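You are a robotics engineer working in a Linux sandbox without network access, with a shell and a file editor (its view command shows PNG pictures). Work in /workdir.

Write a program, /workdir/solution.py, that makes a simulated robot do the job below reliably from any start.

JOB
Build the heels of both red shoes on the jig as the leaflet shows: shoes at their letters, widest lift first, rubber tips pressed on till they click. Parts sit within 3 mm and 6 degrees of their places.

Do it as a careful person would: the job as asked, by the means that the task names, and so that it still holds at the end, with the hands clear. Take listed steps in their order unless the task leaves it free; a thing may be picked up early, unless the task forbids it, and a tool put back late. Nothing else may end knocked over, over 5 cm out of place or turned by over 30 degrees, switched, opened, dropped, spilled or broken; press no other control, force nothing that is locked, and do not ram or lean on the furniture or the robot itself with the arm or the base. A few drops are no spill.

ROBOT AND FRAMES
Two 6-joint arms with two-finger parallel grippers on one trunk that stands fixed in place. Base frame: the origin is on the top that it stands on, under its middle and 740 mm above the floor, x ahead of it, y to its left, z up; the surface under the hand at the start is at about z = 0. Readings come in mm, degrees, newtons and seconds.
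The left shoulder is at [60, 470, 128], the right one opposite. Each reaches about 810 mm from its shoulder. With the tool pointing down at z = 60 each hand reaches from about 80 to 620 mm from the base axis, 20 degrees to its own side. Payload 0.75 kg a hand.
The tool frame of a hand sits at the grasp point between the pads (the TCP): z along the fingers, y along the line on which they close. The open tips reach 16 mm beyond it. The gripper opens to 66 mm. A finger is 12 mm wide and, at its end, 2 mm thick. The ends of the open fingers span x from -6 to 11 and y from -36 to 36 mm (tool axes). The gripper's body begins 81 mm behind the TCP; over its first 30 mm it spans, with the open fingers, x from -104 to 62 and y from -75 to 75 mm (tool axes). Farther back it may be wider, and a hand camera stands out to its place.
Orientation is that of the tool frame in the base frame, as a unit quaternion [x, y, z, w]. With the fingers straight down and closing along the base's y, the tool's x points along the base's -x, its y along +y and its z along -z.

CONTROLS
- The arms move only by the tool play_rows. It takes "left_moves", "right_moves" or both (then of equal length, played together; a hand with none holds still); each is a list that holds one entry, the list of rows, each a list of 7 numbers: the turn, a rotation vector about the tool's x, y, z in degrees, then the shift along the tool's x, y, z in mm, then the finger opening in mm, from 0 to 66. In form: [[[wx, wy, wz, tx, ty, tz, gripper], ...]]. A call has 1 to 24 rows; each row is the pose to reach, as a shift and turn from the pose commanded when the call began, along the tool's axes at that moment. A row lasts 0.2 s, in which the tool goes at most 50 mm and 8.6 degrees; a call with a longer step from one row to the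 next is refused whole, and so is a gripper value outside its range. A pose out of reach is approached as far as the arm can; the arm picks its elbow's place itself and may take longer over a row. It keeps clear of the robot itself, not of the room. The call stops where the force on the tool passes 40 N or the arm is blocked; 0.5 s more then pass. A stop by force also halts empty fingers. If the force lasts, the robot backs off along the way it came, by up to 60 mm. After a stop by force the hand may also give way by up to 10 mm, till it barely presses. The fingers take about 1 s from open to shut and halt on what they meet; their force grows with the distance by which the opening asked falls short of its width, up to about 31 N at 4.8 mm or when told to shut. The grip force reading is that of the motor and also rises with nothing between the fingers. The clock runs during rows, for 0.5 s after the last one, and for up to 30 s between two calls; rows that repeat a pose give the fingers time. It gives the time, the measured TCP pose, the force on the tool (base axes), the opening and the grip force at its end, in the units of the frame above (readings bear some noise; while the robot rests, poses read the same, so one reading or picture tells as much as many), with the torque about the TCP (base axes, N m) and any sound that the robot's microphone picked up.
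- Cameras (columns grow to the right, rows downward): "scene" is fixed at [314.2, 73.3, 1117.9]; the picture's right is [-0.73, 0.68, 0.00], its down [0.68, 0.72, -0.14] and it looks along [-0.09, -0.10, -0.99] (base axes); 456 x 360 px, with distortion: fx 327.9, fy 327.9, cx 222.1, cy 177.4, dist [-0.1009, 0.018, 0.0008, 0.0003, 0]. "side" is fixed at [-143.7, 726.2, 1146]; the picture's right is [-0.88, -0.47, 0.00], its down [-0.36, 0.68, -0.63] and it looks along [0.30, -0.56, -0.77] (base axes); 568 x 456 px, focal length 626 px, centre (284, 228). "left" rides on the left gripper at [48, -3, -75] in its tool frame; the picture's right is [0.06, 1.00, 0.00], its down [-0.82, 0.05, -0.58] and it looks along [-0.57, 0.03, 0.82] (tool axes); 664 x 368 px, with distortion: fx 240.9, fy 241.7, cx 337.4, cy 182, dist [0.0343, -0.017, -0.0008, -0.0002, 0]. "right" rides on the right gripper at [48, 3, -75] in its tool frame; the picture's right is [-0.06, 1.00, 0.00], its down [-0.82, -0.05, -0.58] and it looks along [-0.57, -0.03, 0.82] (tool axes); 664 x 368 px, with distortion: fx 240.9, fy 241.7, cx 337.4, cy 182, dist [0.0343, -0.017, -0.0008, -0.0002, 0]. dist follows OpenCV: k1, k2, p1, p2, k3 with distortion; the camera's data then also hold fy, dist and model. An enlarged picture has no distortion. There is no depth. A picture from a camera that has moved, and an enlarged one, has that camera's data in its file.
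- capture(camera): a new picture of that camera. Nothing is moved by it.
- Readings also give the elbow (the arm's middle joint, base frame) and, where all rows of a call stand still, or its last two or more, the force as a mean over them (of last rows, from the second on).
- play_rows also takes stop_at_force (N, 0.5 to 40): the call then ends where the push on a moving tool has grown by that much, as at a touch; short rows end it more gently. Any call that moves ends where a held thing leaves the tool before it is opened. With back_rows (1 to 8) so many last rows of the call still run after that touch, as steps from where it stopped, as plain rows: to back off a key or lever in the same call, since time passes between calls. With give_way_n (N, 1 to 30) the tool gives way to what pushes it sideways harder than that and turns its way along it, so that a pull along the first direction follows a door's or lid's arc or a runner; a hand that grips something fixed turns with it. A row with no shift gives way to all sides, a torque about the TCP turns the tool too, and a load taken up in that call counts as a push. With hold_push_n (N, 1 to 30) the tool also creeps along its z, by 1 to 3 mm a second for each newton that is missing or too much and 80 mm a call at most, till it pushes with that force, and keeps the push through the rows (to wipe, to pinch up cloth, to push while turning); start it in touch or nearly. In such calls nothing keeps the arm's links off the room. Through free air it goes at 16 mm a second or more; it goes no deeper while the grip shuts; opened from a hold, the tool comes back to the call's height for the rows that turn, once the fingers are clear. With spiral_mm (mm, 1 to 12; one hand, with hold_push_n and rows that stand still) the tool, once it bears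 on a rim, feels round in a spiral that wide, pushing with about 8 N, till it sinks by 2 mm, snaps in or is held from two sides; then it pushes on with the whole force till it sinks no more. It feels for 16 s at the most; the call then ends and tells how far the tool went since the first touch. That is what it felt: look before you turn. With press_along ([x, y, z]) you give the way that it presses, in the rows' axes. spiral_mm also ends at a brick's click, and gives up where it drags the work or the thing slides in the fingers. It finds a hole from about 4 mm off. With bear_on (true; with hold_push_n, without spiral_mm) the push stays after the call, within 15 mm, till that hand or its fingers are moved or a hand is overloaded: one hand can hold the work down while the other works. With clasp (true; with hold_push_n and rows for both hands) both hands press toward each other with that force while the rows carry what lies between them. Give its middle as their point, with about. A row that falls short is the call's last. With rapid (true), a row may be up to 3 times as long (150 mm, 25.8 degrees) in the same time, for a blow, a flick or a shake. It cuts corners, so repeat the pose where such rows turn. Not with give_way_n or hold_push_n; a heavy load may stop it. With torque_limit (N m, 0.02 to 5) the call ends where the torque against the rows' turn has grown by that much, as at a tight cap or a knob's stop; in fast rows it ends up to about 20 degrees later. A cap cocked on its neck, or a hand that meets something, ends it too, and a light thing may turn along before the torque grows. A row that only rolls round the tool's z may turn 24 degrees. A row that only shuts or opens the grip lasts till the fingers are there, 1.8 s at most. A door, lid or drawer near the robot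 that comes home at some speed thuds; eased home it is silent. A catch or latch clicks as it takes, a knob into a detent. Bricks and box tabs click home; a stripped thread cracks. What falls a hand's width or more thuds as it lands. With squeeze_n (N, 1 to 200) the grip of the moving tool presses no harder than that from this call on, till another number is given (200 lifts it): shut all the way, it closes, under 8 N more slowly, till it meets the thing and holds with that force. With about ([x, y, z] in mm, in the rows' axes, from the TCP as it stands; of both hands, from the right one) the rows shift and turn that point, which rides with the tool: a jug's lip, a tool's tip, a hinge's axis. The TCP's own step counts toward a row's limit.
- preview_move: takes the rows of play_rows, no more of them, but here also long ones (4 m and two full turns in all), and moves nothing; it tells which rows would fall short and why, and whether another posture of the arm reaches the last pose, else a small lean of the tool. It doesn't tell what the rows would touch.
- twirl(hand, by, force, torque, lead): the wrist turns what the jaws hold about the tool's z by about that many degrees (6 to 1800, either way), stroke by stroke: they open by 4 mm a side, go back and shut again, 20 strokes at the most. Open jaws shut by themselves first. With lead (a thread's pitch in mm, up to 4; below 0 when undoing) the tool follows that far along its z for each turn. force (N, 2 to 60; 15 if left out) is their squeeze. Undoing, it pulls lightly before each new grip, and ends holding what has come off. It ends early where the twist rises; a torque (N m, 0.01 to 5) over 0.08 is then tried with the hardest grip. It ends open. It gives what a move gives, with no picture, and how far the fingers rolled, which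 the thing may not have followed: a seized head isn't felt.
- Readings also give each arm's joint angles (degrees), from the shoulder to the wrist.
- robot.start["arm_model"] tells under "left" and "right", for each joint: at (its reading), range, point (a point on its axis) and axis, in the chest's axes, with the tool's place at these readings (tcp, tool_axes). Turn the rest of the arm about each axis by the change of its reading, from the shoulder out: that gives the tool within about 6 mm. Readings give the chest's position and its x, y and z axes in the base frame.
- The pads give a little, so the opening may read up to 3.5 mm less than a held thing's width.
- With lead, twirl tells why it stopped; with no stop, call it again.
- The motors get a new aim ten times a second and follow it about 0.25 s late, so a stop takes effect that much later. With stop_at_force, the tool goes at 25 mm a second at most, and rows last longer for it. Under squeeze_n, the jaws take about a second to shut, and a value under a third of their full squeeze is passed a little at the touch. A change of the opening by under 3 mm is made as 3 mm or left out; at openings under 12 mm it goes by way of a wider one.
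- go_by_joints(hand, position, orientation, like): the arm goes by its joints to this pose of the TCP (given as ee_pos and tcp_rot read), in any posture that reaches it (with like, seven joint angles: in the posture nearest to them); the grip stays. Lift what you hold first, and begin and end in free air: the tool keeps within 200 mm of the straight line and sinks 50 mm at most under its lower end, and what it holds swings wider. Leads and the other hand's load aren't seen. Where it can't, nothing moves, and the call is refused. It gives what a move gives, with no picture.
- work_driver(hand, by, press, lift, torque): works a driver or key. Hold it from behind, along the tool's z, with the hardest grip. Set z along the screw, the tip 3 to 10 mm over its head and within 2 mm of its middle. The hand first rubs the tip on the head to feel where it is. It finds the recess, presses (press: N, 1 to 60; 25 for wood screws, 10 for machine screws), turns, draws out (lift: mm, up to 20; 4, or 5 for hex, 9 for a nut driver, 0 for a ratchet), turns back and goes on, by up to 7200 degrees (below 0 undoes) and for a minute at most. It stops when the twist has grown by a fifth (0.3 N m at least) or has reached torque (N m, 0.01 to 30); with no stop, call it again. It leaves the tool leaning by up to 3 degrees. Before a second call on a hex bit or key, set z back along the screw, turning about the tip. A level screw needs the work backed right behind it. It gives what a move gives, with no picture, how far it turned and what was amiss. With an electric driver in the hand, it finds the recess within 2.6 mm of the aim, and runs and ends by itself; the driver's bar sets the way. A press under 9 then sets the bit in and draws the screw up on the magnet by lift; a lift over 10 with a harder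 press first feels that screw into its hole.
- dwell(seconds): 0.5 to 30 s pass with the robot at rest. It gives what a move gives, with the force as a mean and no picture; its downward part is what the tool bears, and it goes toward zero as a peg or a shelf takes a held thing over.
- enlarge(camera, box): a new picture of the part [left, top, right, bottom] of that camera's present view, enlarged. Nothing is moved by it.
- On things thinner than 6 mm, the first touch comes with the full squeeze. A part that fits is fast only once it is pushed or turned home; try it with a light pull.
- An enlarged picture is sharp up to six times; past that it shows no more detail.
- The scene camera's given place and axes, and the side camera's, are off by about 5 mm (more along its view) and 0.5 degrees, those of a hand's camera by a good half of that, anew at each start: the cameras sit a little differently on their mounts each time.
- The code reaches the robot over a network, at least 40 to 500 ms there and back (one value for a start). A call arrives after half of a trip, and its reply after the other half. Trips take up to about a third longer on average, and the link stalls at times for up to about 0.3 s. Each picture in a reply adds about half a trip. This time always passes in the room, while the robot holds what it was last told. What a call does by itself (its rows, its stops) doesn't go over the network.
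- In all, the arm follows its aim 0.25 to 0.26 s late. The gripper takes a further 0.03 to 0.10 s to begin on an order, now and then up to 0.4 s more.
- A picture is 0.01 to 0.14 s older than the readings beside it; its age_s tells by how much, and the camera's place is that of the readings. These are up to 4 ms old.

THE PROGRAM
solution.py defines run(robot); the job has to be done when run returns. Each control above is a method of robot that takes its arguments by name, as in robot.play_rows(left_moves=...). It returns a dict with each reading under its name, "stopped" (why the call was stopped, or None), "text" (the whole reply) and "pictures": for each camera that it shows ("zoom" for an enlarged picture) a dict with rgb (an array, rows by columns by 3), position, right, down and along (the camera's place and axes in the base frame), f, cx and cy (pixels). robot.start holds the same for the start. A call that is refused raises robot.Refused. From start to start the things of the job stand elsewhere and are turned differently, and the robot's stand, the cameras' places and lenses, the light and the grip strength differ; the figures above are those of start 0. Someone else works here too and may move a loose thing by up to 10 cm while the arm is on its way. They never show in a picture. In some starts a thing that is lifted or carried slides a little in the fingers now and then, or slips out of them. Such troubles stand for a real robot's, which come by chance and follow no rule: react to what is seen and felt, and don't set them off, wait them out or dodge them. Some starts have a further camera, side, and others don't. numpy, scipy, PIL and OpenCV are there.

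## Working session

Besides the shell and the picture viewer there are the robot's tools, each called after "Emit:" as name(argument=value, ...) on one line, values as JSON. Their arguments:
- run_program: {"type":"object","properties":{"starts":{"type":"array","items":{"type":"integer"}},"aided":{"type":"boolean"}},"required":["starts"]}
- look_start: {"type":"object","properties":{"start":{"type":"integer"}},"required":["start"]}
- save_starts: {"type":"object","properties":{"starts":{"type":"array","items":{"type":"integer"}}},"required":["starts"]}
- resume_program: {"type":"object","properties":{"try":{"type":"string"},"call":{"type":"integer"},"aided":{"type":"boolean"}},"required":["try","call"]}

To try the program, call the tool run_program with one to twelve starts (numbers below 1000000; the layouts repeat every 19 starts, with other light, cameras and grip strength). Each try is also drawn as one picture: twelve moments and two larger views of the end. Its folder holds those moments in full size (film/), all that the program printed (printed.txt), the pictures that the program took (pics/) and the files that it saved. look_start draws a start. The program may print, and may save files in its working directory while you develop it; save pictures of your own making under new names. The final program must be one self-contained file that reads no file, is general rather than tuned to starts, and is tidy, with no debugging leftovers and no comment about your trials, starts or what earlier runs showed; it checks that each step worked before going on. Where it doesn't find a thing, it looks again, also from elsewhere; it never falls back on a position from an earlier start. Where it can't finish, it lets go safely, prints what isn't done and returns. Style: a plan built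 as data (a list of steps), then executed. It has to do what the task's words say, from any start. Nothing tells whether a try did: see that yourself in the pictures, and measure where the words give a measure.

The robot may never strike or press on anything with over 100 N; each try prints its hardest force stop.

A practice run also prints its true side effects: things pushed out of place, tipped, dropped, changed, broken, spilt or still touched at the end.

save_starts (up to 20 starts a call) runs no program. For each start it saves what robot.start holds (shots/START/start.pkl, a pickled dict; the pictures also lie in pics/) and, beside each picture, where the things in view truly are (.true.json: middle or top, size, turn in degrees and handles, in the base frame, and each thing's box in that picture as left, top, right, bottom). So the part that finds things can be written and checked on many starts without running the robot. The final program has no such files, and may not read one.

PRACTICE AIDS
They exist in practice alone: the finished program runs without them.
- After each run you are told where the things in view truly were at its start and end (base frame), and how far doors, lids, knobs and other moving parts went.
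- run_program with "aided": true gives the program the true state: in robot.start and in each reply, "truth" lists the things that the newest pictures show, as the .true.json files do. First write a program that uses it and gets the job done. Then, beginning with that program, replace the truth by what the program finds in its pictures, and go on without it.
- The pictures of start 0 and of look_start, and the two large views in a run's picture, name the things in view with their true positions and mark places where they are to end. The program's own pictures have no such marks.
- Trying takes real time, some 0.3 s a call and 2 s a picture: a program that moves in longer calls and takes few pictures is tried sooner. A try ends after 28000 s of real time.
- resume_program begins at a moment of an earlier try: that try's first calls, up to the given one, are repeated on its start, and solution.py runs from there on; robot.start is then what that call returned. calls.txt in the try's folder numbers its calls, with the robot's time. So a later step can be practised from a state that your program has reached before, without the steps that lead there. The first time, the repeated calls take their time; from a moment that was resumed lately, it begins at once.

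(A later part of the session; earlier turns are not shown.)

```bash
cd /workdir && sed -n 1,330p src/f_job.py
```

```text
# ---------------------------------------------------------------- keeping track of the things

TRAVEL_HEIGHT = 200.0
# How far a held thing is sought between two pictures, and how far others may be nudged.
SLIDES = [SLIDE * size for size in (0.08, 1, 3)]
NUDGE, FLAT_NUDGE = spread(5, 7, 6, 6), spread(0, 3, 6, 0)
# Roll, pitch and height of the middle with which a shoe may stand, lean or lie.
SHOE_ATTITUDES = [(0, 0, 90), (0, 0, 70), (0, 30, 47), (25, 25, 45), (-25, 25, 45), (30, 0, 60), (-30, 0, 60),
                  (64, 8, 36), (-64, 8, 36), (82, -2, 36), (-82, -2, 36), (180, 0, 50)]


class Scene:
    """The things of the job, and the ways in which the arms look for them."""

    def __init__(self, robot):
        self.belief, self.random = Belief(), np.random.default_rng(1)
        self.arms = {side: Arm(robot, side, self.belief) for side in SIDES}
        self.things, self.hand, self.picture = [], hand_points(), None
        self.jig = self.new_thing("jig", jig_shape(), nudge=FLAT_NUDGE)
        self.boards = {side: self.new_thing(f"{side} board", board_shape(side), nudge=FLAT_NUDGE) for side in SIDES}
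        self.shoes, self.parts = {}, {}
        for side, sign in SIDES.items():
            shoe = self.shoes[side] = self.new_thing(f"{side} shoe", shoe_shape(side))
            shoe.middle, shoe.place = SHOE_MIDDLE, (self.jig, pose(*np.multiply(SEAT_ON_JIG, [1, sign, 1])))
            for layer, name in enumerate(PARTS):
                part = self.parts[side, name] = self.new_thing(f"{side} {name}", part_shape(name), landmark=False)
                part.place = shoe, pose(z=layer * LAYER)

    def new_thing(self, name, shape, landmark=True, nudge=NUDGE):
        self.things.append(self.belief.add(Thing(name, shape, None, landmark, nudge), np.ones(6)))
        return self.things[-1]

    def stand_of(self, side):
        return self.boards[side], pose(*np.multiply(SEAT_ON_BOARD, [1, SIDES[side], 1]))

    # ------------------------------------------------------------ getting about

    def clearance(self, tool, held=None):
        """How much room the open gripper has to spare at this pose; held is the thing that it grips."""
        points = placed(tool, self.hand)
        table, leaflet, trunk = points[:, 2], 0.9 * (490 - points[:, 0]) + 0.45 * points[:, 2], norm(points[:, :2], axis=1)
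        room = np.min([table, leaflet, trunk - 65], axis=0)
        for thing in self.things:
            if thing.found and not isinstance(thing.parent, Arm):
                own = placed(inv(thing.pose), points)
                gap = np.min([(own @ planes[:, :3].T + planes[:, 3]).max(axis=1) for planes in thing.shape.solids], 0)
                room = np.minimum(room, gap + 99 * (thing is held) * (self.hand[:, 2] > -45))
        return (room - np.minimum(0.12 * (FINGER_REACH - self.hand[:, 2]), 8)).min()

    def travel(self, arm, goal, away=None, pace=36.0):
        """Goes to the goal, by way of the travel height if it is not close by; precisely if away is given."""
        here, via = arm.pose, []
        across, _, turn = offset(here, goal)
        if across > 45 or turn > 25:
            height = TRAVEL_HEIGHT + 60 * (turn > 25 and arm.load in self.shoes.values())
            via = [raised(end, height - end[2, 3]) for end in (here, goal) if end[2, 3] < height - 5]
        if away is None:
            arm.move(*via, goal, pace=pace)
        else:
            arm.approach(goal, away, via, pace)

    def park(self, side):
        self.travel(self.arms[side], hand_pose(290, 330 * SIDES[side], 240))

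    # ------------------------------------------------------------ looking

    def look(self, arm, *wanted):
        """Takes a picture and updates the held thing, the landmarks and the wanted things; gives those seen."""
        self.picture = arm.photograph()
        if not arm.load and arm.width > OPEN - 1:
            self.see(arm.fingers)
        seen = [arm.load] if arm.load and self.see(arm.load, SLIDES) else []
        for thing in self.things:
            if thing is not arm.load and (thing in wanted or thing.found and thing.landmark):
                if self.see(thing, [STILL, thing.nudge] if thing in wanted else None):
                    seen.append(thing)
        return seen

    def see(self, thing, leeways=None):
        """Fits a thing to the last picture; with leeways it is sought farther and farther off till it fits well."""
        best, support = None, 0
        for widened, leeway in enumerate(leeways or [STILL]):
            sighting = Sighting(self.picture, thing, self.things, leeway)
            fit = sighting.attempt(self.random, bool(leeways))
            if credible(fit) and (fit.colour > 0 if leeways else fit.support > 0.6 + 3 / fit.count):
                if not widened or fit.support > max(support + 0.07, 0.68):
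                    best, support = (sighting, fit), fit.support
            if support > 0.85:
                break
        if best:
            Sighting.accept(*best)
        return bool(best)

    def require(self, arm, *wanted):
        seen = self.look(arm, *wanted)
        for thing in wanted:
            if thing not in seen:
                thing.found = thing is arm.load
                raise Setback(f"the {thing.name} is not where it was")

    def spots(self, side, pitch, height, rivals, distance):
        """Poses on a grid, a new one each time, over this side of the table and away from the rivals found."""
        spots = np.mgrid[40:510:pitch, -100:560:pitch, height:height + 1].reshape(3, -1).T * [1, SIDES[side], 1]
        spots = spots + self.jig.pose[:3, 3] * [0, 1, 0] + self.random.uniform(-pitch, pitch, 3) * [0.5, 0.5, 0]
        for rival in rivals:
            if rival.found:
                spots = spots[norm(spots - (rival.pose @ rival.middle)[:3, 3], axis=1) > distance]
        frames = np.tile(np.eye(4), (len(spots), 1, 1))
        frames[:, :3, 3] = spots
        return frames

    def best_scored(self, score, thing, frames, count=3000):
        if not len(frames):
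            return frames
        seen = inv(self.picture.camera.pose) @ frames
        scores = np.concatenate([score(thing.shape, some) for some in np.array_split(seen, 1 + len(seen) // 2000)])
        return frames[np.argsort(-scores)[:min(count, np.count_nonzero(scores > 0.03))]]

    def hunt_part(self, side, part, tipped=6.0):
        """Searches the last picture for a part on the table, the board, the jig or its shoe, tipped by so much."""
        frames, shoe = list(self.spots(side, 6, 12, self.parts.values(), 25)), self.shoes[side]
        if shoe.found:
            slope = np.gradient(SOLE[:, 3], SOLE[:, 0])
            frames += [shoe.pose @ pose(x, y, np.interp(x, SOLE[:, 0], SOLE[:, 3]),
                                        pitch=-np.interp(x, SOLE[:, 0], slope) / DEG)
                       for x in range(30, 200, 6) for y in range(-30, 31, 6)]
            frames += [shoe.pose @ pose(x, y, z, roll=roll) for x in range(-24, 25, 6) for y in range(-18, 19, 6)
                       for z, roll in ((part.place[1][2, 3], 0), (PIN_HEIGHT, 0), (30, 27), (30, -27))]
        frames = self.best_scored(self.picture.blob_score, part, np.array(frames), 600)
        frames = np.concatenate([frames @ pose(yaw=yaw) for yaw in range(0, 360, 24)])
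        return self.hunt(part, frames, 3.5, spread(tipped, 10, 4, 6), 30)

    def hunt_shoe(self, side, shoe):
        """Searches the last picture for a shoe that may stand, lean or lie anywhere on this side."""
        picture, frames = self.picture, []
        leather = cv2.blur(np.maximum(picture.colour("red"), 0.6 * picture.colour("tan")) * picture.free, (15, 15))
        for roll, pitch, height in SHOE_ATTITUDES:
            spots = self.spots(side, 12, height, self.shoes.values(), 40)
            likely = leather[picture.cells(picture.project((inv(picture.camera.pose) @ spots)[:, :3, 3]))]
            spots = spots[np.argsort(-likely)[:min(450, np.count_nonzero(likely > 0.15))]]
            frames += [spots @ pose(0, 0, 0, yaw, pitch, roll) @ inv(SHOE_MIDDLE) for yaw in range(0, 360, 15)]
        frames = self.best_scored(picture.colour_score, shoe, np.concatenate(frames), 8000)
        return self.hunt(shoe, frames, 6, spread(9, 7, 7, 10), 70)

    def hunt(self, thing, frames, slack, deviations, least_edges):
        """Tries the most promising of these poses in the last picture, and takes the best fit."""
        picture, trials, last = self.picture, [], thing.pose
        frames = self.best_scored(lambda shape, seen: picture.score(shape, seen, slack, picture.free), thing, frames)
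        while len(frames) and len(trials) < 8:
            seed = frames[0]
            frames = frames[(norm(((frames - seed) @ thing.middle)[:, :3, 3], axis=1) > 4 * slack)
                            | ((frames[:, :3, :3] * seed[:3, :3]).sum(axis=(1, 2)) < 2.3)]
            thing.suppose(seed, deviations)
            trials.append((Sighting(picture, thing, self.things).attempt(self.random, True), seed))
        trials = [(fit, seed) for fit, seed in trials if credible(fit) and fit.count > least_edges
                  and fit.support > 0.6 and fit.colour > 0.05 and fit.surprise < 18]
        if trials:
            fit, seed = max(trials, key=lambda trial: merit(trial[0]))
            thing.suppose(seed, deviations)
            Sighting(picture, thing, self.things).accept(fit)
        else:
            thing.suppose(last, deviations)
        return thing.found

    def locate(self, side, thing):
        """Looks for a thing whose place is not known: first where it was last, then from other places."""
        arm, sign = self.arms[side], SIDES[side]
        x, y, _ = (thing.pose @ thing.middle)[:3, 3]
        height = 230 if thing.landmark else TRAVEL_HEIGHT
        views = [(x - 95, y, 0), (x - 10, y, 0), (x - 130, y - 70 * sign, 0), (x - 40, y + 70 * sign, 0)]
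        views += [(x, sign * y, lean) for x, lean in ((200, 0), (330, 0), (330, -25)) for y in (60, 200, 350)]
        for x, y, lean in views:
            if thing.found:
                return
            self.travel(arm, hand_pose(np.clip(x, 110, 380), sign * np.clip(sign * y, 0, 450), height, lean))
            self.look(arm)
            if (self.hunt_shoe if thing.landmark else self.hunt_part)(side, thing):
                self.confirm(side, thing)
        if not thing.found:
            raise Setback(f"the {thing.name} was not found")

    def confirm(self, side, thing):
        """Takes a second look, from another side, at a thing that a hunt has found."""
        arm, sign = self.arms[side], SIDES[side]
        x, y, _ = (thing.pose @ thing.middle)[:3, 3]
        x, y = np.clip(x - 65, 100, 400), sign * np.clip(sign * y + 35, 0, 480)
        self.travel(arm, hand_pose(x, y, TRAVEL_HEIGHT, yaw=-28 * sign))
        thing.loosen(spread(1, 1, 3, 3))
        thing.found = thing in self.look(arm, thing)

    def locate_plate(self, side, plate, guess):
        """Looks for the jig or a board; unless it is known already, it is sought all around this guess."""
        arm, sign = self.arms[side], SIDES[side]
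        for back, out in ((100, 0), (70, 80), (130, -50), (40, -30), (160, 60)):
            x, y = guess[0, 3] - back, sign * guess[1, 3] + out
            self.travel(arm, hand_pose(np.clip(x, 150, 380), sign * np.clip(y, 50, 450), 230, lean=3))
            if not plate.found:
                plate.suppose(guess, np.array([0.1, 0.1, 6, 30, 50, 0.5]))
            if plate in self.look(arm, plate):
                return
        plate.found = False
        raise Setback(f"the {plate.name} was not found")

    def regain(self, side, plate):
        """Finds the jig or a board anew after it has been moved."""
        plate.found = False
        self.locate_plate(side, plate, pose(*plate.pose[:2, 3], yaw=heading(plate.pose)))

    def survey(self, side):
        arm, sign, board, shoe = self.arms[side], SIDES[side], self.boards[side], self.shoes[side]
        self.locate_plate(side, self.jig, pose(330, 20))
        self.locate_plate(side, board, self.jig.pose @ pose(20, sign * 280))
        stand = spot(self.stand_of(side))
        self.travel(arm, levelled(stand) @ hand_pose(5, sign * 25, 130))
        shoe.suppose(stand, spread(3, 5, 12, 4))
        self.look(arm, shoe)
        self.travel(arm, levelled(board.pose) @ hand_pose(-75, sign * 55, 190))
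        self.look(arm, board)
        for part in (self.parts[side, name] for name in PARTS):
            if not part.found:
                part.suppose(board.pose @ pose(0, sign * 50), STILL)
                self.hunt_part(side, part, tipped=1.5)
        arm.gauge_friction()


# ---------------------------------------------------------------- the job

# The pull that draws a shoe off its peg.
SHOE_WEIGHT = 6.0
SPINDLE_DEPTH = 24.0
# A held shoe meets the spindle best this far ahead and outward of its seat.
SPINDLE_AIM = (1.3, 1.0)
# How a thing may shift as the fingers close on it, in the tool's axes.
SETTLING = np.array([1.5, 1.0, 2.0, 0.6, 1.5, 0.7])
# How far ahead of the middle between its holes a part is gripped.
PINCH_X = 6.85
# How high a tip perches on the pins before it is pressed, and how far off their middle it may be.
PERCH, TIP_LEEWAY = 2.4, 1.9
PRESS_POINT = hand_pose(4.0, 0, TREAD + FINGER_REACH)
PRESS_FORCES = range(13, 35, 3)
# The least clearance accepted; it is counted beyond a margin of up to 8 mm.
TIGHTEST = -6.0
# The middle of a shoe that lies on the free table behind the left board.
LANDING = (100.0, 215.0, 28.0)
# The point of a shoe that rests on the post of its stand.
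TOE = (168.0, 0.0, 6.0)


def waist_grasps(side):
    """Tool poses that take a shoe by its waist from the side of the sole, each with its awkwardness."""
    return [(abs(roll) / 8 + abs(lean - 12) / 12 + about / 60,
             pose(58, -3.6 * SIDES[side], 2 + 0.35 * abs(roll), roll=roll) @ hand_pose(0, 0, 0, lean) @ pose(yaw=about))
            for roll in range(-24, 25, 6) for lean in range(-36, 49, 12) for about in (0, 180)]


def instep_grasps(side, up):
    """Tool poses that take a shoe by sole and instep; up is the sign of its y axis that points upward."""
    instep = pose(85.5, -3.0 * SIDES[side], -6, pitch=-31)
    return [(roll / 12 + abs(lean) / 12 + about / 180,
             instep @ pose(z=0.2 * roll, roll=up * (roll - 90)) @ hand_pose(0, 0, 6, lean) @ pose(yaw=about))
            for roll in range(0, 31, 6) for lean in range(-24, 25, 12) for about in (0, 180)]


def pinch(height, lean, x=PINCH_X):
    """The tool's pose with the fingertips this high on a part, and their middle at x."""
    corner = FINGERTIP[int(lean >= 0)]
    return hand_pose(x + np.mean(FINGERTIP) - corner, 0, height - abs(lean) / 25, lean) @ pose(-corner, 0, -FINGER_REACH)


def loose_grasps(easy_lean):
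    """Tool poses that take a part lying loose, across or lengthwise, each with its awkwardness."""
    return [(abs(lean - easy_lean) / 15 + abs(aside) / 4 + abs(about) / 45,
             pose(-1.6 if about % 180 else PINCH_X, yaw=about) @ pinch(0.7, lean, aside))
            for lean in (-20, 0, 20, 35, 46) for aside in (-7, 0, 7) for about in (0, 90, -90, 180)]


def spot(place):
    """Where in the room a place is that is given as a thing, or None, and a pose on that."""
    base, own = place
    return base.pose @ own if base else own


def misfit(thing, place=None):
    """How far a thing is from its place: across, in height, and in degrees."""
    return offset(thing.pose, spot(place or thing.place))


class Job(Scene):
    """The handling of shoes and parts."""

    def __init__(self, robot):
        super().__init__(robot)
        self.clicked, self.refused, self.sources, self.tried = set(), set(), {}, []

    def line_up(self, arm, goal, wanted, away=UP, across=0.9, turn=1.5, pace=36.0):
        """Brings the tool to goal(), looking and correcting till it is there."""
        for attempt in range(6):
            self.travel(arm, goal(), away, pace)
            self.require(arm, *wanted)
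            miss = offset(arm.pose, goal(), away)
            if miss[0] < across + 0.2 * attempt and abs(miss[1]) < 4 and miss[2] < turn + 0.3 * attempt:
                return
        raise Setback(f"the {arm.side} hand does not come to its place")

    def room_for(self, arm, tool, away, held):
        """The least clearance on the way in to this tool pose from the side away; none if out of reach."""
        poses = [pose(*distance * away) @ tool for distance in (0, 25, 50)]
        room = min(self.clearance(each, held) for each in poses)
        return room if room > TIGHTEST and all(arm.posture(each)[1] < 1 for each in poses[::2]) else -np.inf

    def choose_grasp(self, arm, thing, grasps, places):
        """The least awkward of these grasps, given those tried before and the room here and at one of the places."""
        def crowding(tool, away):
            return 0.6 * max(0, 2 - self.room_for(arm, tool, away, thing))

        least, best = np.inf, None
        for awkward, grasp in sorted(grasps, key=lambda choice: choice[0]):
            tool = thing.pose @ grasp
            awkward += sum(4 / (1 + (norm(log(inv(tool) @ earlier)) / 8) ** 2) for earlier in self.tried)
            if awkward < least:
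                awkward += crowding(tool, -tool[:3, 2])
            if awkward < least:
                awkward += min(crowding(spot(place) @ grasp, UP) + 2 * rank for rank, place in enumerate(places))
            if awkward < least:
                least, best = awkward, grasp
        if best is None:
            thing.found = False
            raise Setback(f"the {thing.name} lies where the hand cannot take it")
        self.tried.append(thing.pose @ best)
        return best
```

```bash
cd /workdir && sed -n 331,660p src/f_job.py
```

```text
    def pick(self, arm, thing, grasp, standoff, widest=OPEN):
        """Takes a thing at the tool pose grasp(), coming along the fingers."""
        def goal(distance):
            return backed(grasp(), distance) @ inv(arm.fingers.value)

        away = -grasp()[:3, 2]
        arm.grip = OPEN
        self.travel(arm, goal(standoff + 35), away)
        thing.loosen(spread(0.3, 1, 2, 1))
        self.require(arm, thing)
        self.line_up(arm, lambda: goal(standoff), [thing], away, across=1.5, turn=2.5)
        if arm.advance(goal(0), away, extra=4) > 5:
            thing.found = False
            raise Setback(f"the fingers do not get around the {thing.name}")
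        self.look(arm, thing)
        thing.hand_to(arm)
        arm.load, self.sources[arm.side] = thing, arm.pose
        arm.set_grip(0)
        thing.loosen(SETTLING)
        self.boards[arm.side].loosen(spread(0, 0.5, 1.5, 0))
        if arm.width > widest:
            arm.let_go()
            arm.set_grip(OPEN)
            raise Setback(f"the fingers closed on more than the {thing.name}")

    def set_down(self, arm, place, hover, rest, pace, leeway):
        """Threads the held thing on from hover above its place, and lets it go at rest() above it."""
        thing, base = arm.load, place[0]

        def goal(height):
            return raised(spot(place), height) @ inv(thing.value)

        def verify(height):
            self.require(arm, thing)
            across, above, _ = misfit(thing, place)
            if across > leeway or above > height + 5:
                arm.rise(max(hover - above, 0) + 10)
                raise Setback(f"the {thing.name} did not go on")

        wanted = [thing] if thing.landmark else [thing, base]
        self.travel(arm, goal(hover + 15), UP, pace)
        self.require(arm, *wanted)
        self.line_up(arm, lambda: goal(hover), wanted, pace=pace)
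        threaded = max(hover - 15, rest())
        arm.advance(goal(threaded), extra=2)
        verify(threaded)
        if threaded > rest() + 1:
            arm.advance(goal(rest()), extra=6)
            if thing.landmark:
                verify(rest() + 3)
        arm.let_go(base)
        arm.set_grip(OPEN)
        arm.rise(hover + 30 - max(rest(), 0))

    # ------------------------------------------------------------ the shoes

    def first_with_room(self, side, places):
        """The first of these places at which the hand that holds the shoe has room, else the roomiest."""
        arm, shoe = self.arms[side], self.shoes[side]
        return max(places, key=lambda place: min(self.room_for(arm, spot(place) @ inv(shoe.value), UP, shoe), -2))

    def seats(self, side):
        """Where a shoe that is held by its waist can go: the jig, or else its stand to be taken anew."""
        return [self.shoes[side].place, self.stand_of(side)]

    def landings(self, side, up):
        """Where a shoe that is held by sole and instep can go, so that its waist comes within reach.

        It can be laid on the free table. With its outer side up that does not suffice: then it has
        to be stood beside its peg.
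        """
        sign, (board, stand) = SIDES[side], self.stand_of(side)
        standing = stand @ pose(*TOE, yaw=-12 * sign, pitch=-3) @ inv(pose(*TOE))
        lying = pose(*np.multiply(LANDING, [1, sign, 1]), 90 * up - 30 * sign, 4, 68 * up) @ inv(SHOE_MIDDLE)
        return [(board, standing)] * int(up == sign) + [(None, lying)]

    def take_shoe(self, side):
        """Takes a shoe by its waist or, if it lies on its side among other things, by sole and instep."""
        arm, shoe = self.arms[side], self.shoes[side]
        up = np.sign(shoe.pose[2, 1])
        landings = self.landings(side, up)
        if norm(((shoe.pose - spot(landings[-1])) @ SHOE_MIDDLE)[:3, 3]) < 70:
            landings.pop()
        if tilt(shoe.pose) > 48 and landings:
            grasp = self.choose_grasp(arm, shoe, instep_grasps(side, up), landings)
            self.pick(arm, shoe, lambda: shoe.pose @ grasp, 50)
        else:
            grasp = self.choose_grasp(arm, shoe, waist_grasps(side), self.seats(side))
            self.pick(arm, shoe, lambda: shoe.pose @ grasp, 32)
        arm.rise(70, SHOE_WEIGHT)
        self.boards[side].loosen(spread(0, 1.5, 4, 0))
        self.belief.loosen(arm.flex, FLEX)

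    def lay_out(self, side):
        arm, shoe = self.arms[side], self.shoes[side]
        landing = spot(self.first_with_room(side, self.landings(side, -np.sign(shoe.value[2, 1]))))
        self.travel(arm, raised(landing, 35) @ inv(shoe.value), UP, 20)
        self.look(arm)
        arm.advance(landing @ inv(shoe.value), extra=3)
        arm.let_go()
        arm.set_grip(OPEN)
        arm.move(backed(arm.pose, 70))
        shoe.found = False

    def on_jig(self, side):
        across, above, turn = misfit(self.shoes[side])
        return self.shoes[side].found and across < 4 and abs(above) < 3.5 and turn < 2.5

    def mount_shoe(self, side):
        arm, shoe = self.arms[side], self.shoes[side]
        if not arm.load:
            self.locate(side, shoe)
            if self.on_jig(side):
                return
            self.take_shoe(side)
        if abs(shoe.value[1, 1]) < 0.6:
            self.lay_out(side)
            raise Setback(f"the {shoe.name} has yet to be taken by its waist")
        self.require(arm, shoe)
        base, own = self.first_with_room(side, self.seats(side))
        self.travel(arm, base.pose @ own @ pose(-95, 110 * SIDES[side], 60) @ inv(shoe.value), UP, 20)
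        if base not in self.look(arm, base):
            self.regain(side, base)
            raise Setback(f"the {base.name} was not where it had been")
        arm.move(raised(base.pose @ own, 55) @ inv(shoe.value), pace=20)
        aim = own @ pose(*np.multiply(SPINDLE_AIM, [1, SIDES[side]]))
        self.set_down(arm, (base, aim), SPINDLE_DEPTH + 7, lambda: -1, 20, 6)
        shoe.suppose(own, spread(1.5, 1.5, 1.5, 1.5), base)

    def check_shoe(self, side):
        """Looks at the shoe from above and, if that leaves doubt, from the side."""
        arm, shoe = self.arms[side], self.shoes[side]
        for aside in (20, 70):
            self.travel(arm, levelled(shoe.pose) @ hand_pose(-15, aside * SIDES[side], 85, lean=5))
            shoe.found = shoe in self.look(arm, shoe)
            if self.on_jig(side):
                return
        raise Setback(f"the {shoe.name} does not sit on the jig")

    # ------------------------------------------------------------ the lifts and tips

    def on_pins(self, side, name):
        part = self.parts[side, name]
        across, above, turn = misfit(part)
        widest, highest = (TIP_LEEWAY, PERCH + 2.7) if name == TIP else (2.5, 6)
        return part.found and across < widest and -4 < above < highest and turn < 10

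    def easy_lean(self, side):
        """The fingers lean where that spares the arm a stretch over the heel."""
        over_heel = self.shoes[side].pose @ hand_pose(10, 0, 50)
        return 20 * (self.arms[side].angles_for(over_heel)[2] < LEAST_BEND)

    def take_part(self, side, name):
        """Takes a part from its block, off the pins, or from wherever else it has come to lie."""
        arm, part, lean = self.arms[side], self.parts[side, name], self.easy_lean(side)
        widest = OPEN
        if abs(part.pose[2, 3] - BLOCK_HEIGHT) < 3.5 and tilt(part.pose) < 4 and abs(heading(part.pose)) < 25:
            grasp = pinch(0 if name == TIP else -2.5, lean)
        elif norm((part.pose - spot(part.place))[:3, 3]) < 40:
            grasp, widest = pinch(2.5, lean), 2 * PARTS[name][2] + 1.9
        else:
            grasp = self.choose_grasp(arm, part, loose_grasps(lean), [part.place])
        self.pick(arm, part, lambda: (levelled(part.pose) if tilt(part.pose) < 4 else part.pose) @ grasp, 17, widest)
        arm.rise(35)

    def add_part(self, side, name):
        arm, shoe, part = self.arms[side], self.shoes[side], self.parts[side, name]
        seat = part.place[1]
        if not arm.load:
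            self.locate(side, part)
            if self.on_pins(side, name) and part not in self.refused:
                return
            self.refused.discard(part)
            self.take_part(side, name)
        self.require(arm, part)

        def rest():
            """The height at which the fingertips still clear the layer below."""
            tips = np.array([(x, sign * arm.width / 2, FINGER_REACH) for x in FINGERTIP for sign in (1, -1)])
            return max(name == TIP, -placed(inv(part.value), tips)[:, 2].min()) + 0.5

        self.set_down(arm, part.place, PIN_HEIGHT + 5 - seat[2, 3], rest, 36, TIP_LEEWAY if name == TIP else 3.5)
        if name == TIP:
            part.suppose(raised(seat, PERCH), spread(1.5, 1.5, 0.8, 0.8), shoe)
        else:
            part.suppose(seat, spread(0.4, 1, 0.4, 0.4), shoe)

    def check_part(self, side, name):
        """Looks at the heel from above and, if that leaves doubt, from the side."""
        arm, shoe, part = self.arms[side], self.shoes[side], self.parts[side, name]
        for aside in (0, 45):
            view = spot(part.place) @ pose(y=aside * SIDES[side]) @ pinch(38, self.easy_lean(side))
            if norm((arm.pose - view)[:3, 3]) > 30:
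                self.travel(arm, view)
            self.require(arm, shoe)
            part.found = self.see(part, [STILL, NUDGE])
            if self.on_pins(side, name):
                return
        raise Setback(f"the {part.name} does not sit on the pins")

    def press_tip(self, side):
        arm, shoe, tip = self.arms[side], self.shoes[side], self.parts[side, TIP]

        def goal(height):
            return shoe.pose @ pose(z=misfit(tip)[1] + height) @ tip.place[1] @ PRESS_POINT @ inv(arm.fingers.value)

        def clicked():
            return "snap" in arm.sounds or "click" in arm.sounds

        if tip in self.clicked and self.on_pins(side, TIP):
            return
        self.clicked.discard(tip)
        if tip in self.refused or not self.on_pins(side, TIP):
            self.add_part(side, TIP)
            self.check_part(side, TIP)
        arm.set_grip(0)
        self.line_up(arm, lambda: goal(6), [])
        arm.sounds = ""
        self.refused.add(tip)
        try:
            arm.advance(goal(-1.5))
            arm.push(PRESS_FORCES, lambda: clicked() or arm.force[2] > 31)
        finally:
            if clicked():
                self.clicked.add(tip)
                self.refused.discard(tip)
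            shoe.loosen(spread(1, 1, 0.5, 0.3))
            tip.suppose(raised(tip.place[1], PERCH * (not clicked())), spread(1, 1, 0.6, 1), shoe)
        arm.rise(40)
        arm.set_grip(OPEN)

    def check_tip(self, side):
        tip = self.parts[side, TIP]
        self.check_part(side, TIP)
        if tip not in self.clicked:
            raise Setback(f"the {tip.name} has not clicked home")

    # ------------------------------------------------------------ after a setback

    def back_off(self, side):
        """Frees the hand, and trusts the arm's calibration a little less."""
        arm = self.arms[side]
        self.belief.loosen(arm.flex, FLEX)
        if not arm.load:
            if arm.pose[2, 3] < TRAVEL_HEIGHT - 20:
                arm.move(backed(arm.pose, 35))
            arm.set_grip(OPEN)

    def put_back(self, side):
        """Puts what the hand holds back where it was taken."""
        arm = self.arms[side]
        self.travel(arm, raised(self.sources[side], 40), UP, 20)
        arm.advance(self.sources[side])
        arm.let_go().found = False
        arm.set_grip(OPEN)

    def recover(self, side):
        """Gets ready for another attempt; a shoe that has gone out of sight may have moved with the jig."""
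        arm, shoe = self.arms[side], self.shoes[side]
        if arm.load and not any(arm.load in self.look(arm) for _ in range(2)):
            self.put_back(side)
        self.back_off(side)
        if shoe.parent is self.jig and not shoe.found:
            self.regain(side, self.jig)
            self.look(arm, shoe)

    def give_up(self, side):
        if self.arms[side].load:
            self.put_back(side)
        self.back_off(side)
        self.park(side)


Step = namedtuple("Step", "text action check subject")

PLAN = ([Step(f"clear the {side} hand", Job.park, None, (side,)) for side in SIDES]
        + [Step(f"find the things on the {side}", Job.survey, None, (side,)) for side in reversed(SIDES)]
        + [Step(f"set the {side} shoe on the jig", Job.mount_shoe, Job.check_shoe, (side,)) for side in SIDES]
        + [Step(f"put the {name} on the {side} shoe", Job.add_part, Job.check_part, (side, name))
           for name in PARTS if name != TIP for side in SIDES]
        + [step for side in SIDES for step in (
            Step(f"put the {TIP} on the {side} shoe", Job.add_part, Job.check_part, (side, TIP)),
            Step(f"press the {side} tip home", Job.press_tip, Job.check_tip, (side,)))]
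        + [Step(f"make sure of the {side} shoe", Job.mount_shoe, Job.check_shoe, (side,)) for side in reversed(SIDES)]
        + [Step(f"clear the {side} hand", Job.park, None, (side,)) for side in SIDES])
ATTEMPTS = 10


def carry_out(job, step):
    """Works at a step till its check passes; gives None, or what kept it from being done."""
    side, trouble = step.subject[0], None
    for _ in range(ATTEMPTS):
        try:
            if trouble:
                job.recover(side)
            for other, arm in job.arms.items():
                if other != side and abs(arm.pose[1, 3]) < 250:
                    job.park(other)
            step.action(job, *step.subject)
            if step.check:
                step.check(job, *step.subject)
            return None
        except Setback as setback:
            trouble = setback
    return trouble


def run(robot):
    job = Job(robot)
    for number, step in enumerate(PLAN):
        trouble = carry_out(job, step)
        if trouble:
            print("Stopped:", trouble)
            print("Not done:", "; ".join(later.text for later in PLAN[number:] if later.check))
            for side in SIDES:
                carry_out(job, Step("let go", Job.give_up, None, (side,)))
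            return
    print("Both heels are built.")
```

```bash
cd /workdir && cat ev.sh st.sh; echo; ./ev.sh runs/030_start136 88 106 . | cut -c1-190 | head -80
```

```text
#!/bin/bash
# ev.sh RUNDIR fromPIC toPIC pattern
sed -n "/^PIC $2 /,/^PIC $3 /p" /workdir/runs/$1/trace.txt | grep -E "PIC|play|advance|SETBACK|$4" | sed 's/  */ /g; s/\[ /[/g; s/ \]/]/g; s/ call [0-9]*//; s/ cpu.*//; s/ trail \[[^]]*\]//; s/ sd .*//' | sed 's/^PIC \([0-9]*\).*/PIC \1/' | tr '\n' '~' | sed 's/PIC \([0-9]*\)~/P\1/g' | tr '~' '\n' | cut -c1-130
#!/bin/bash
# st.sh RUN : steps and setbacks, compact
for f in /workdir/runs/$1*/trace.txt; do echo "## $f"; grep -E '^(STEP|SETBACK|Traceback|  File|[A-Za-z]*Error)' $f | sed 's/STEP //; s/ the / /g; s/ shoe on jig//; s/ on \(left\|right\) shoe/ \1/; s/ call /@/; s/SETBACK/!!/; s/put //' | cut -c1-110 | tr '\n' ';'; echo; done
sed: can't read /workdir/runs/runs/030_start136/trace.txt: No such file or directory
```

```bash
cd /workdir && ./ev.sh runs/030_start146 21 32 . | cut -c1-190 | head -70; awk 'length>120' main.py | wc -l; python -m pyflakes main.py 2>&1 | head
```

```text
6
python3.13: No module named pyflakessed: can't read /workdir/runs/runs/030_start146/trace.txt: No such file or directory
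```

```bash
cd /workdir && ./ev.sh 030_start136 86 104 SETBACK | head -60; echo ------; ./ev.sh 030_start146 21 32 SETBACK | head -50; awk 'length>120 {print FILENAME": "FNR": "length}' main.py
```

```text
P86 play right 6 t471 [257.6 -22.4 150.] ypr[0.7 0.5 -0.4] F [0.5 5.4 4.9] w 42.6 
 == advance -0.8 miss [0.1 0.9 -0.8]
P87 play right 1 t473 [258.3 -23.8 148.8] ypr[0.8 0.3 -0.6] F [0.4 0.3 1.1] w 65.7 
 play right 8 t476 [258.9 -22.9 189.3] ypr[0.7 0.1 -0.3] F [-3.1 -6.5 -3.8] w 65.7 
P88 play right 14 t480 [290. -328.8 238.1] ypr[0.1 0.3 0.6] F [2.6 3.2 2.5] w 65.7 
 play left 17 t484 [348.5 393.2 80.6] ypr[0.3 0.5 -1.2] F [-0.1 0.4 2.6] w 66.1 
P89 play left 10 t487 [345.2 394.1 47.6] ypr[0.7 0.7 -0.1] F [-0.2 -0.8 0.7] w 66.1 
P90 play left 7 t490 [347.2 394.5 33.3] ypr[0.4 0.2 -0.3] F [1.2 -0.8 1.1] w 66.1 
 play left 3 t491 [346.7 394.7 30.] ypr[0.5 0.5 -0.2] F [1. -0.2 2.3] w 66.1 
 == advance -1.6 miss [0.5 0.4 -1.6]
P91 play left 1 t494 [346.6 394.7 29.9] ypr[0.3 0.3 -0.3] F [1.4 -1. 5.] w 42.6 
 play left 8 t496 [347.1 395.9 65.4] ypr[0.2 0.1 -0.3] F [0.7 0.2 -3.5] w 42.6 
P92 play left 28 t504 [258.9 84.3 186.1] ypr[0.6 -1.1 -3.4] F [-0.7 1.1 0.8] w 42.6 
P93SETBACK the left grey lift is not in the fingers
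 play left 10 t506 [254.3 77.8 182.3] ypr[0.8 -0.2 -5.5] F [1.6 -4.6 1.6] w 0.0 stopped in row 5 (left hand): the held thing left 
 play left 1 t508 [253.4 78.7 182.3] ypr[0.6 0. -5.1] F [0.9 0.2 -0.7] w 65.4 
 play left 8 t510 [154.6 75.5 191.5] ypr[-0.1 0.1 1.3] F [1.3 -6.8 1.7] w 65.4 
P94 play left 10 t515 [182.4 113.8 194.4] ypr[-28. 0.6 1.1] F [1.3 -6.5 1.8] w 65.4 
P95 play left 13 t519 [257.9 79.3 188.9] ypr[-0.7 0. 0.4] F [0.6 -0.6 2.4] w 65.4 
P96 play left 12 t523 [292.7 330.8 239.5] ypr[-0.3 1.2 0.] F [3. -3. 1.9] w 65.4 
 play right 13 t527 [263.3 -334. 83.4] ypr[-0.6 0.5 0.8] F [-1.4 0.5 1.4] w 65.7 
P97 play right 10 t530 [267. -336.9 50.6] ypr[-0. -0.1 0.3] F [-0.3 0.1 2.1] w 65.7 
P98 play right 10 t533 [265.4 -334.8 47.6] ypr[-0.3 0.3 0.] F [-0.4 1. 2.5] w 65.7 
P99 play right 7 t536 [266.1 -335.9 32.] ypr[-0.2 0.3 -0.] F [1.4 0.6 2.5] w 65.7 
 == advance 0.4 miss [0.5 0.2 0.4]
P100 play right 1 t538 [265.9 -337. 31.3] ypr[-0.1 0.4 -0.3] F [0.5 1.1 6.3] w 38.0 
 play right 8 t541 [266.7 -337.8 66.7] ypr[-0. 0.2 -0.4] F [-0.5 0.1 -4.2] w 38.0 
P101 play right 27 t548 [257.6 -22.7 180.1] ypr[-0.5 2.5 -1.1] F [0.2 0.8 2.8] w 38.0 
P102 play right 10 t552 [256.8 -23.3 165.8] ypr[-0.2 3.4 -0.2] F [-1.2 -2.6 1.4] w 39.5 
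P103 play right 10 t555 [257.2 -24.2 167.6] ypr[0.3 0.9 0.5] F [-0.1 0.6 1.8] w 39.5 
P104
------
P21 play left 1 t122 [322.8 227.4 97.3] ypr[-6.2 -12.4 0.1] F [-0.1 -1.5 7.1] w 51.2 
 play left 12 t124 [322.8 226.9 171.3] ypr[-5.2 -12.6 -0.7] F [-0.2 0.5 -6.6] w 51.2 
P22 play left 21 t130 [211.1 184.7 171.9] ypr[-0.2 -12. -0.5] F [-0.8 0.3 -3.] w 51.2 
P23 play left 10 t133 [307.1 76.9 165.9] ypr[0. -11.7 0.4] F [-3.9 5.3 -5.1] w 51.2 
 play left 10 t136 [309.3 74.7 159.8] ypr[-0.7 -11.8 -0.3] F [-0.8 2.5 -2.5] w 51.2 
P24SETBACK the left shoe is not in the fingers
 play left 10 t139 [308.6 74.6 147.5] ypr[-0. -12.4 -1.2] F [0.2 -0.2 0.4] w 17.5 stopped in row 10 (left hand): the held thing le
 play left 3 t140 [306.3 78.5 170.7] ypr[0.7 -11.9 -0.1] F [1. -0.7 -2.3] w 0.0 
 play left 1 t142 [305.4 77.9 172.6] ypr[0.6 -12. -0.1] F [1.2 -1.2 -2.4] w 65.7 
 play left 8 t144 [231.2 78.4 218.7] ypr[0.7 -0. 1.4] F [0.6 -0.2 -3.1] w 65.7 
P25 play left 7 t153 [255.5 109.4 195.2] ypr[-27.1 0.2 0.3] F [2.6 -7.1 1.9] w 65.7 
P26 play left 7 t156 [235.8 94. 193.9] ypr[2.2 -5.3 0.] F [1.6 -2.8 0.4] w 65.7 
P27 play left 12 t159 [291.4 329.8 238.7] ypr[1. -0.2 -0.5] F [3.2 -2.7 1.] w 65.7 
 play right 19 t164 [436.7 -340.1 84.5] ypr[-0.2 -0.3 0.9] F [0. 0.1 2.7] w 66.0 
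P28 play right 10 t167 [435.7 -342.9 46.] ypr[0.3 0.2 0.] F [0.6 1. 1.9] w 66.0 
P29 play right 7 t169 [434.4 -343.9 28.3] ypr[0.1 0.4 0.2] F [0.5 0.6 2.2] w 66.0 
 == advance -0.7 miss [-0.6 -0.9 -0.7]
P30 play right 1 t171 [433.7 -344.1 28.2] ypr[0.1 0.6 0.2] F [-1.2 0.2 3.4] w 53.1 
 play right 8 t173 [433.1 -344.6 61.2] ypr[0.1 0.8 -0.1] F [-0.4 0.4 -3.1] w 53.1 
P31 play right 29 t181 [259.5 -28.3 177.2] ypr[-0.7 -0. -0.2] F [-0.8 -0.3 0.6] w 53.1 
P32
main.py: 552: 122
main.py: 567: 123
main.py: 608: 123
main.py: 629: 124
main.py: 1029: 123
main.py: 1255: 121
```

```bash
cd /workdir && cat dbg.py | cut -c1-170; cat ed.py
```

```text
# ================= development appendix
import pickle as _pk, time as _time, traceback as _tb
np.set_printoptions(precision=1, suppress=True, linewidth=200)
_D = dict(log=[], n=-1, img=None, job=None, out=None, t0=_time.process_time(), draw=True, stop=None, dir='.')
def _say(*a):
    print(*a, file=_D['out'], flush=True)
def _p(T):
    return '%s ypr%s' % (T[:3, 3], Rotation.from_matrix(T[:3, :3]).as_euler('ZYX', degrees=True))
class _Rec:
    def __init__(s, r):
        s._r = r; s.start = r.start; s.Refused = r.Refused
    def __getattr__(s, k):
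        def f(**kw):
            r = getattr(s._r, k)(**kw); _D['log'].append((k, kw, r)); return r
        return f
def _flush():
    if _D['img'] is not None and _D['draw']: cv2.imwrite(_D['dir'] + '/v%03d.jpg' % _D['n'], _D['img'][:, :, ::-1], [1, 88])
    _D['img'] = None
def _wrap(cls, name):
    def deco(g):
        f = getattr(cls, name); setattr(cls, name, lambda *a, **k: g(f, *a, **k))
    return deco
@_wrap(Arm, 'photograph')
def _(f, s):
    _flush(); p = f(s); _D['n'] += 1; p.n = _D['n']
    raw = _D['log'][-1][2]['pictures'][s.side]['rgb']
    im = cv2.resize(raw, None, fx=2, fy=2, interpolation=cv2.INTER_CUBIC)
    for c in cv2.findContours(cv2.resize(p.free, None, fx=2, fy=2), cv2.RETR_LIST, cv2.CHAIN_APPROX_SIMPLE)[0]: cv2.polylines(im, [c], True, (90, 90, 255), 1)
    _D['img'] = im; _say('PIC', _D['n'], s.side, 'call', len(_D['log']), 'tool', _p(s.pose @ pose(pitch=180)), 'cpu %.0f' % (_time.process_time() - _D['t0'])); return p
def _draw(s, fit, ok):
    shown = s.visible(fit.pose)
    if not len(shown): return
    pts, px, nn, _ = s.picture.edges(s.shape, fit.pose, shown); off, con = s.picture.nearest_edges(px, nn, s.shape.painted[shown], 1.5, s.picture.tint(s.shape, fit.pose))
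    good = (abs(off) < .7 + .25 * 241 / pts[:, 2]) & (con > s.picture.faint)
    if ok: _D.setdefault('res', []).append((s.thing.name, s.picture.n, fit.pose, shown, off, con))
    for u, g in zip(px, good): cv2.circle(_D['img'], tuple(np.int32((u * 2 + .5) * 16)), 18, ((0, 255, 255) if g else (255, 0, 255)) if ok else (255, 255, 0), -1, cv2.LIN
@_wrap(Sighting, 'attempt')
def _(f, s, rnd, wanted):
    fit = f(s, rnd, wanted); s.wanted = wanted
    if fit is None:
        if wanted: _say('   ', s.thing.name, 'no fit')
    elif not credible(fit):
        _say('    -', s.thing.name, 'n%d sup%.2f sur%.0f col%.2f' % (fit.count, fit.support, fit.surprise, fit.colour))
        if s.thing.found or s.thing.name[-4:] in ('shoe', 'oard', 'jig'): _draw(s, fit, False)
    return fit
@_wrap(Sighting, 'accept')
def _(f, s, fit):
    old = s.thing.value; f(s, fit); _draw(s, fit, True); t = s.thing
    if getattr(s, 'wanted', True) and 'fingers' not in t.name or fit.surprise > 15 or fit.support < .7:
        v = t.value if not isinstance(t.parent, Arm) else pose(pitch=180) @ t.value
        _say('    +', t.name, 'n%d sup%.2f sur%.0f col%.2f' % (fit.count, fit.support, fit.surprise, fit.colour) + ' WIDE%.0f' % s.leeway[1] * bool(s.leeway[1] > 1), 'in'
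@_wrap(Arm, 'play')
def _(f, s, aims):
  try: return f(s, aims)
  finally:
    y = s.reply
    _say('  play', s.side, len(aims), 't%.0f' % y['clock'], _p(s.pose @ pose(pitch=180)), 'trail', s.reading[:3, 3] - s.aim[:3, 3], 'F', s.force, 'w', s.width, y['stopped
def _tell(name):
    @_wrap(Job, name)
    def _(f, s, *a, **k):
        r = f(s, *a, **k); _say(' ==', name, r); return r
_tell('hunt')
@_wrap(Setback, '__init__')
def _(f, s, t):
    f(s, t); _say('SETBACK', t, 'call', len(_D['log'])); _D.setdefault('sb', []).append(t[:70])
@_wrap(Job, 'choose_grasp')
def _(f, s, *a):
    r = f(s, *a); _say(' == grasp', _p(r @ pose(pitch=180))); return r
@_wrap(Arm, 'advance')
def _(f, s, goal, *a, **k):
    r = f(s, goal, *a, **k); _say(' == advance %.1f' % r, 'miss', (s.pose - goal)[:3, 3]); return r
def _named(j):
    N = {t.name: t for t in j.things}
    for d, a in j.arms.items(): N.update({d + ' ' + k: getattr(a, k) for k in ('stand', 'bias', 'flex', 'camera', 'fingers')}); N[d] = a
    return N
def _snap(j):
    I = {id(v): k for k, v in _named(j).items()}; ix = lambda o: None if o is None else I[id(o)]; B = j.belief.blocks
    return dict(cov=j.belief.cov.astype(np.float32), names=[ix(b) for b in B], blocks=[(b.value.copy(), ix(getattr(b, 'parent', None)), getattr(b, 'found', None)) for b i
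                arms={d: (a.angles.copy(), a.reading.copy(), a.remainder.copy(), a.width, ix(a.load)) for d, a in j.arms.items()})
def _restore(j, S):
    N = _named(j); N[None] = None; names = S.get('names')
    if not names:
        LR = ('left', 'right'); names = [d + ' ' + k for d in LR for k in ('stand', 'bias', 'flex', 'camera', 'fingers')] + ['jig'] + [d + ' ' + k for k in ('board', 'sho
        N.update({i: N[k] for i, k in enumerate(names + list(LR))}); S = dict(S, arms=dict(zip(LR, S['arms'])))
    at = np.concatenate([np.arange(N[k].at.start, N[k].at.stop) for k in names]); j.belief.cov = np.eye(len(j.belief.cov)); j.belief.cov[np.ix_(at, at)] = S['cov']
    for k, (v, p, f) in zip(names, S['blocks']):
        b = N[k]; b.value = v.copy()
        if isinstance(b, Frame): b.parent = N[p]
        if f is not None: b.found = f
    for d, (q, r, m, w, l) in S['arms'].items(): a = N[d]; a.angles, a.reading, a.remainder, a.width, a.load = q, r, m, w, N[l]
@_wrap(Job, 'look')
def _(f, s, arm, *w, **k):
    a = _snap(s); n = _D['n'] + 1
    try: return f(s, arm, *w, **k)
    finally: _D.setdefault('snaps', {})[n] = (arm.side, [t.name for t in w], a, _snap(s))
@_wrap(Scene, '__init__')
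def _(f, s, r):
    f(s, r); _D['job'] = s
def _step(st):
    def g(*a):
        if _D['stop'] and _D['stop'] in st.text: raise KeyboardInterrupt
        _say('STEP', st.text, 'call', len(_D['log'])); return st.action(*a)
    return st._replace(action=g)
PLAN = [_step(s) for s in PLAN]
_run = run
def run(robot):
    _D['out'] = open(_D['dir'] + '/trace.txt', 'w')
    try: _run(_Rec(robot))
    except KeyboardInterrupt: pass
    except Exception: _say(_tb.format_exc()); print(_tb.format_exc()[-600:])
    _flush()
    for a in _D['job'].arms.values(): _say(a.side, 'bias', a.bias.value, 'mount', log(inv(a.lens) @ a.camera.value), 'fingers', log(a.fingers.value), 'stand', log(a.stand
    if _D['dir'] == '.': _pk.dump(dict(start=robot.start, log=_D['log'], res=_D.get('res'), snaps=_D.get('snaps')), open('rec.pkl', 'wb'))
_D['drops'] = {}; _D['rows'] = 0
def _drop_test(names, lo=3, hi=36):
    "opens the fingers once while each of these things is carried"
    rnd = np.random.default_rng()
    _D['drops'] = {n: int(rnd.integers(lo, hi)) for n in names}
    @_wrap(Arm, 'play')
    def _(f, s, aims):
        if not s.load: _D['rows'] = 0
        k = _D['drops'].get(s.load.name if s.load else None)
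        if k is None or _D['rows'] + len(aims) <= k:
            _D['rows'] += len(aims) * bool(s.load); return f(s, aims)
        k -= _D['rows']; thing = s.load; del _D['drops'][thing.name]
        if k: f(s, aims[:k])
        s.load = None; s.grip = min(s.width + 12, OPEN); f(s, aims[k:k + 1] * 3); s.load = thing; s.grip = 0
        _say('DROP', thing.name, 'from', _p(thing.pose), 'call', len(_D['log'])); f(s, [s.aim])

def _lay_test(sides, way):
    "lets these shoes topple once; way 1 = outer side up"
    rnd = np.random.default_rng(); left = list(sides)
    @_wrap(Job, 'take_shoe')
    def _(f, s, side):
        f(s, side)
        if side not in left: return
        left.remove(side); arm, shoe, sign = s.arms[side], s.shoes[side], SIDES[side]
        for k in range(3000):
            w = way or rnd.choice([1, -1])
            G = pose(rnd.uniform(120, 380), s.jig.pose[1, 3] + sign * rnd.uniform(40, 260), 78, rnd.uniform(-180, 180), 8, 38 * sign * w) @ inv(SHOE_MIDDLE); T = G @ inv(
            P = placed(G, np.r_[shoe.shape.points[::4], [(0, 0, -80), (30, 0, -80), (80, 0, -50)]]); gap = P[:, 2].min() - 8
            for t in s.things:
                if t.found and t is not shoe:
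                    own = placed(inv(t.pose), P); gap = min(gap, np.min([(own @ pl[:, :3].T + pl[:, 3]).max(axis=1) for pl in t.shape.solids]))
            if gap > 3 and norm(P[:, :2], axis=1).min() > 110 and s.room_for(arm, T, UP, shoe) > 0 and abs(arm.angles_for(T)[5]) < 150: break
        s.travel(arm, raised(T, 60), None, 20); arm.move(T, pace=15); arm.let_go(); arm.set_grip(OPEN); arm.move(backed(arm.pose, 60), pace=20)
        _say('DROP', shoe.name, 'from', _p(G), k, 'call', len(_D['log'])); shoe.found = False; s.tried.clear(); raise Setback('test')
import glob
def sub(a,b,n=1):
    hits=[(f,open(f).read()) for f in sorted(glob.glob('/workdir/src/*.py'))+['/workdir/dbg.py']]
    hits=[(f,s) for f,s in hits if a in s]
    assert sum(s.count(a) for f,s in hits)==n,(a[:80],[(f,s.count(a)) for f,s in hits])
    for f,s in hits: open(f,'w').write(s.replace(a,b))
def swap(start,end,b):
    "replace from start marker up to (not including) end marker"
    hits=[(f,open(f).read()) for f in sorted(glob.glob('/workdir/src/*.py'))]
    hits=[(f,s) for f,s in hits if start in s]; assert len(hits)==1 and hits[0][1].count(start)==1,start
    f,s=hits[0]; i=s.index(start); j=s.index(end,i+len(start)) if end else len(s); open(f,'w').write(s[:i]+b+s[j:])
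```

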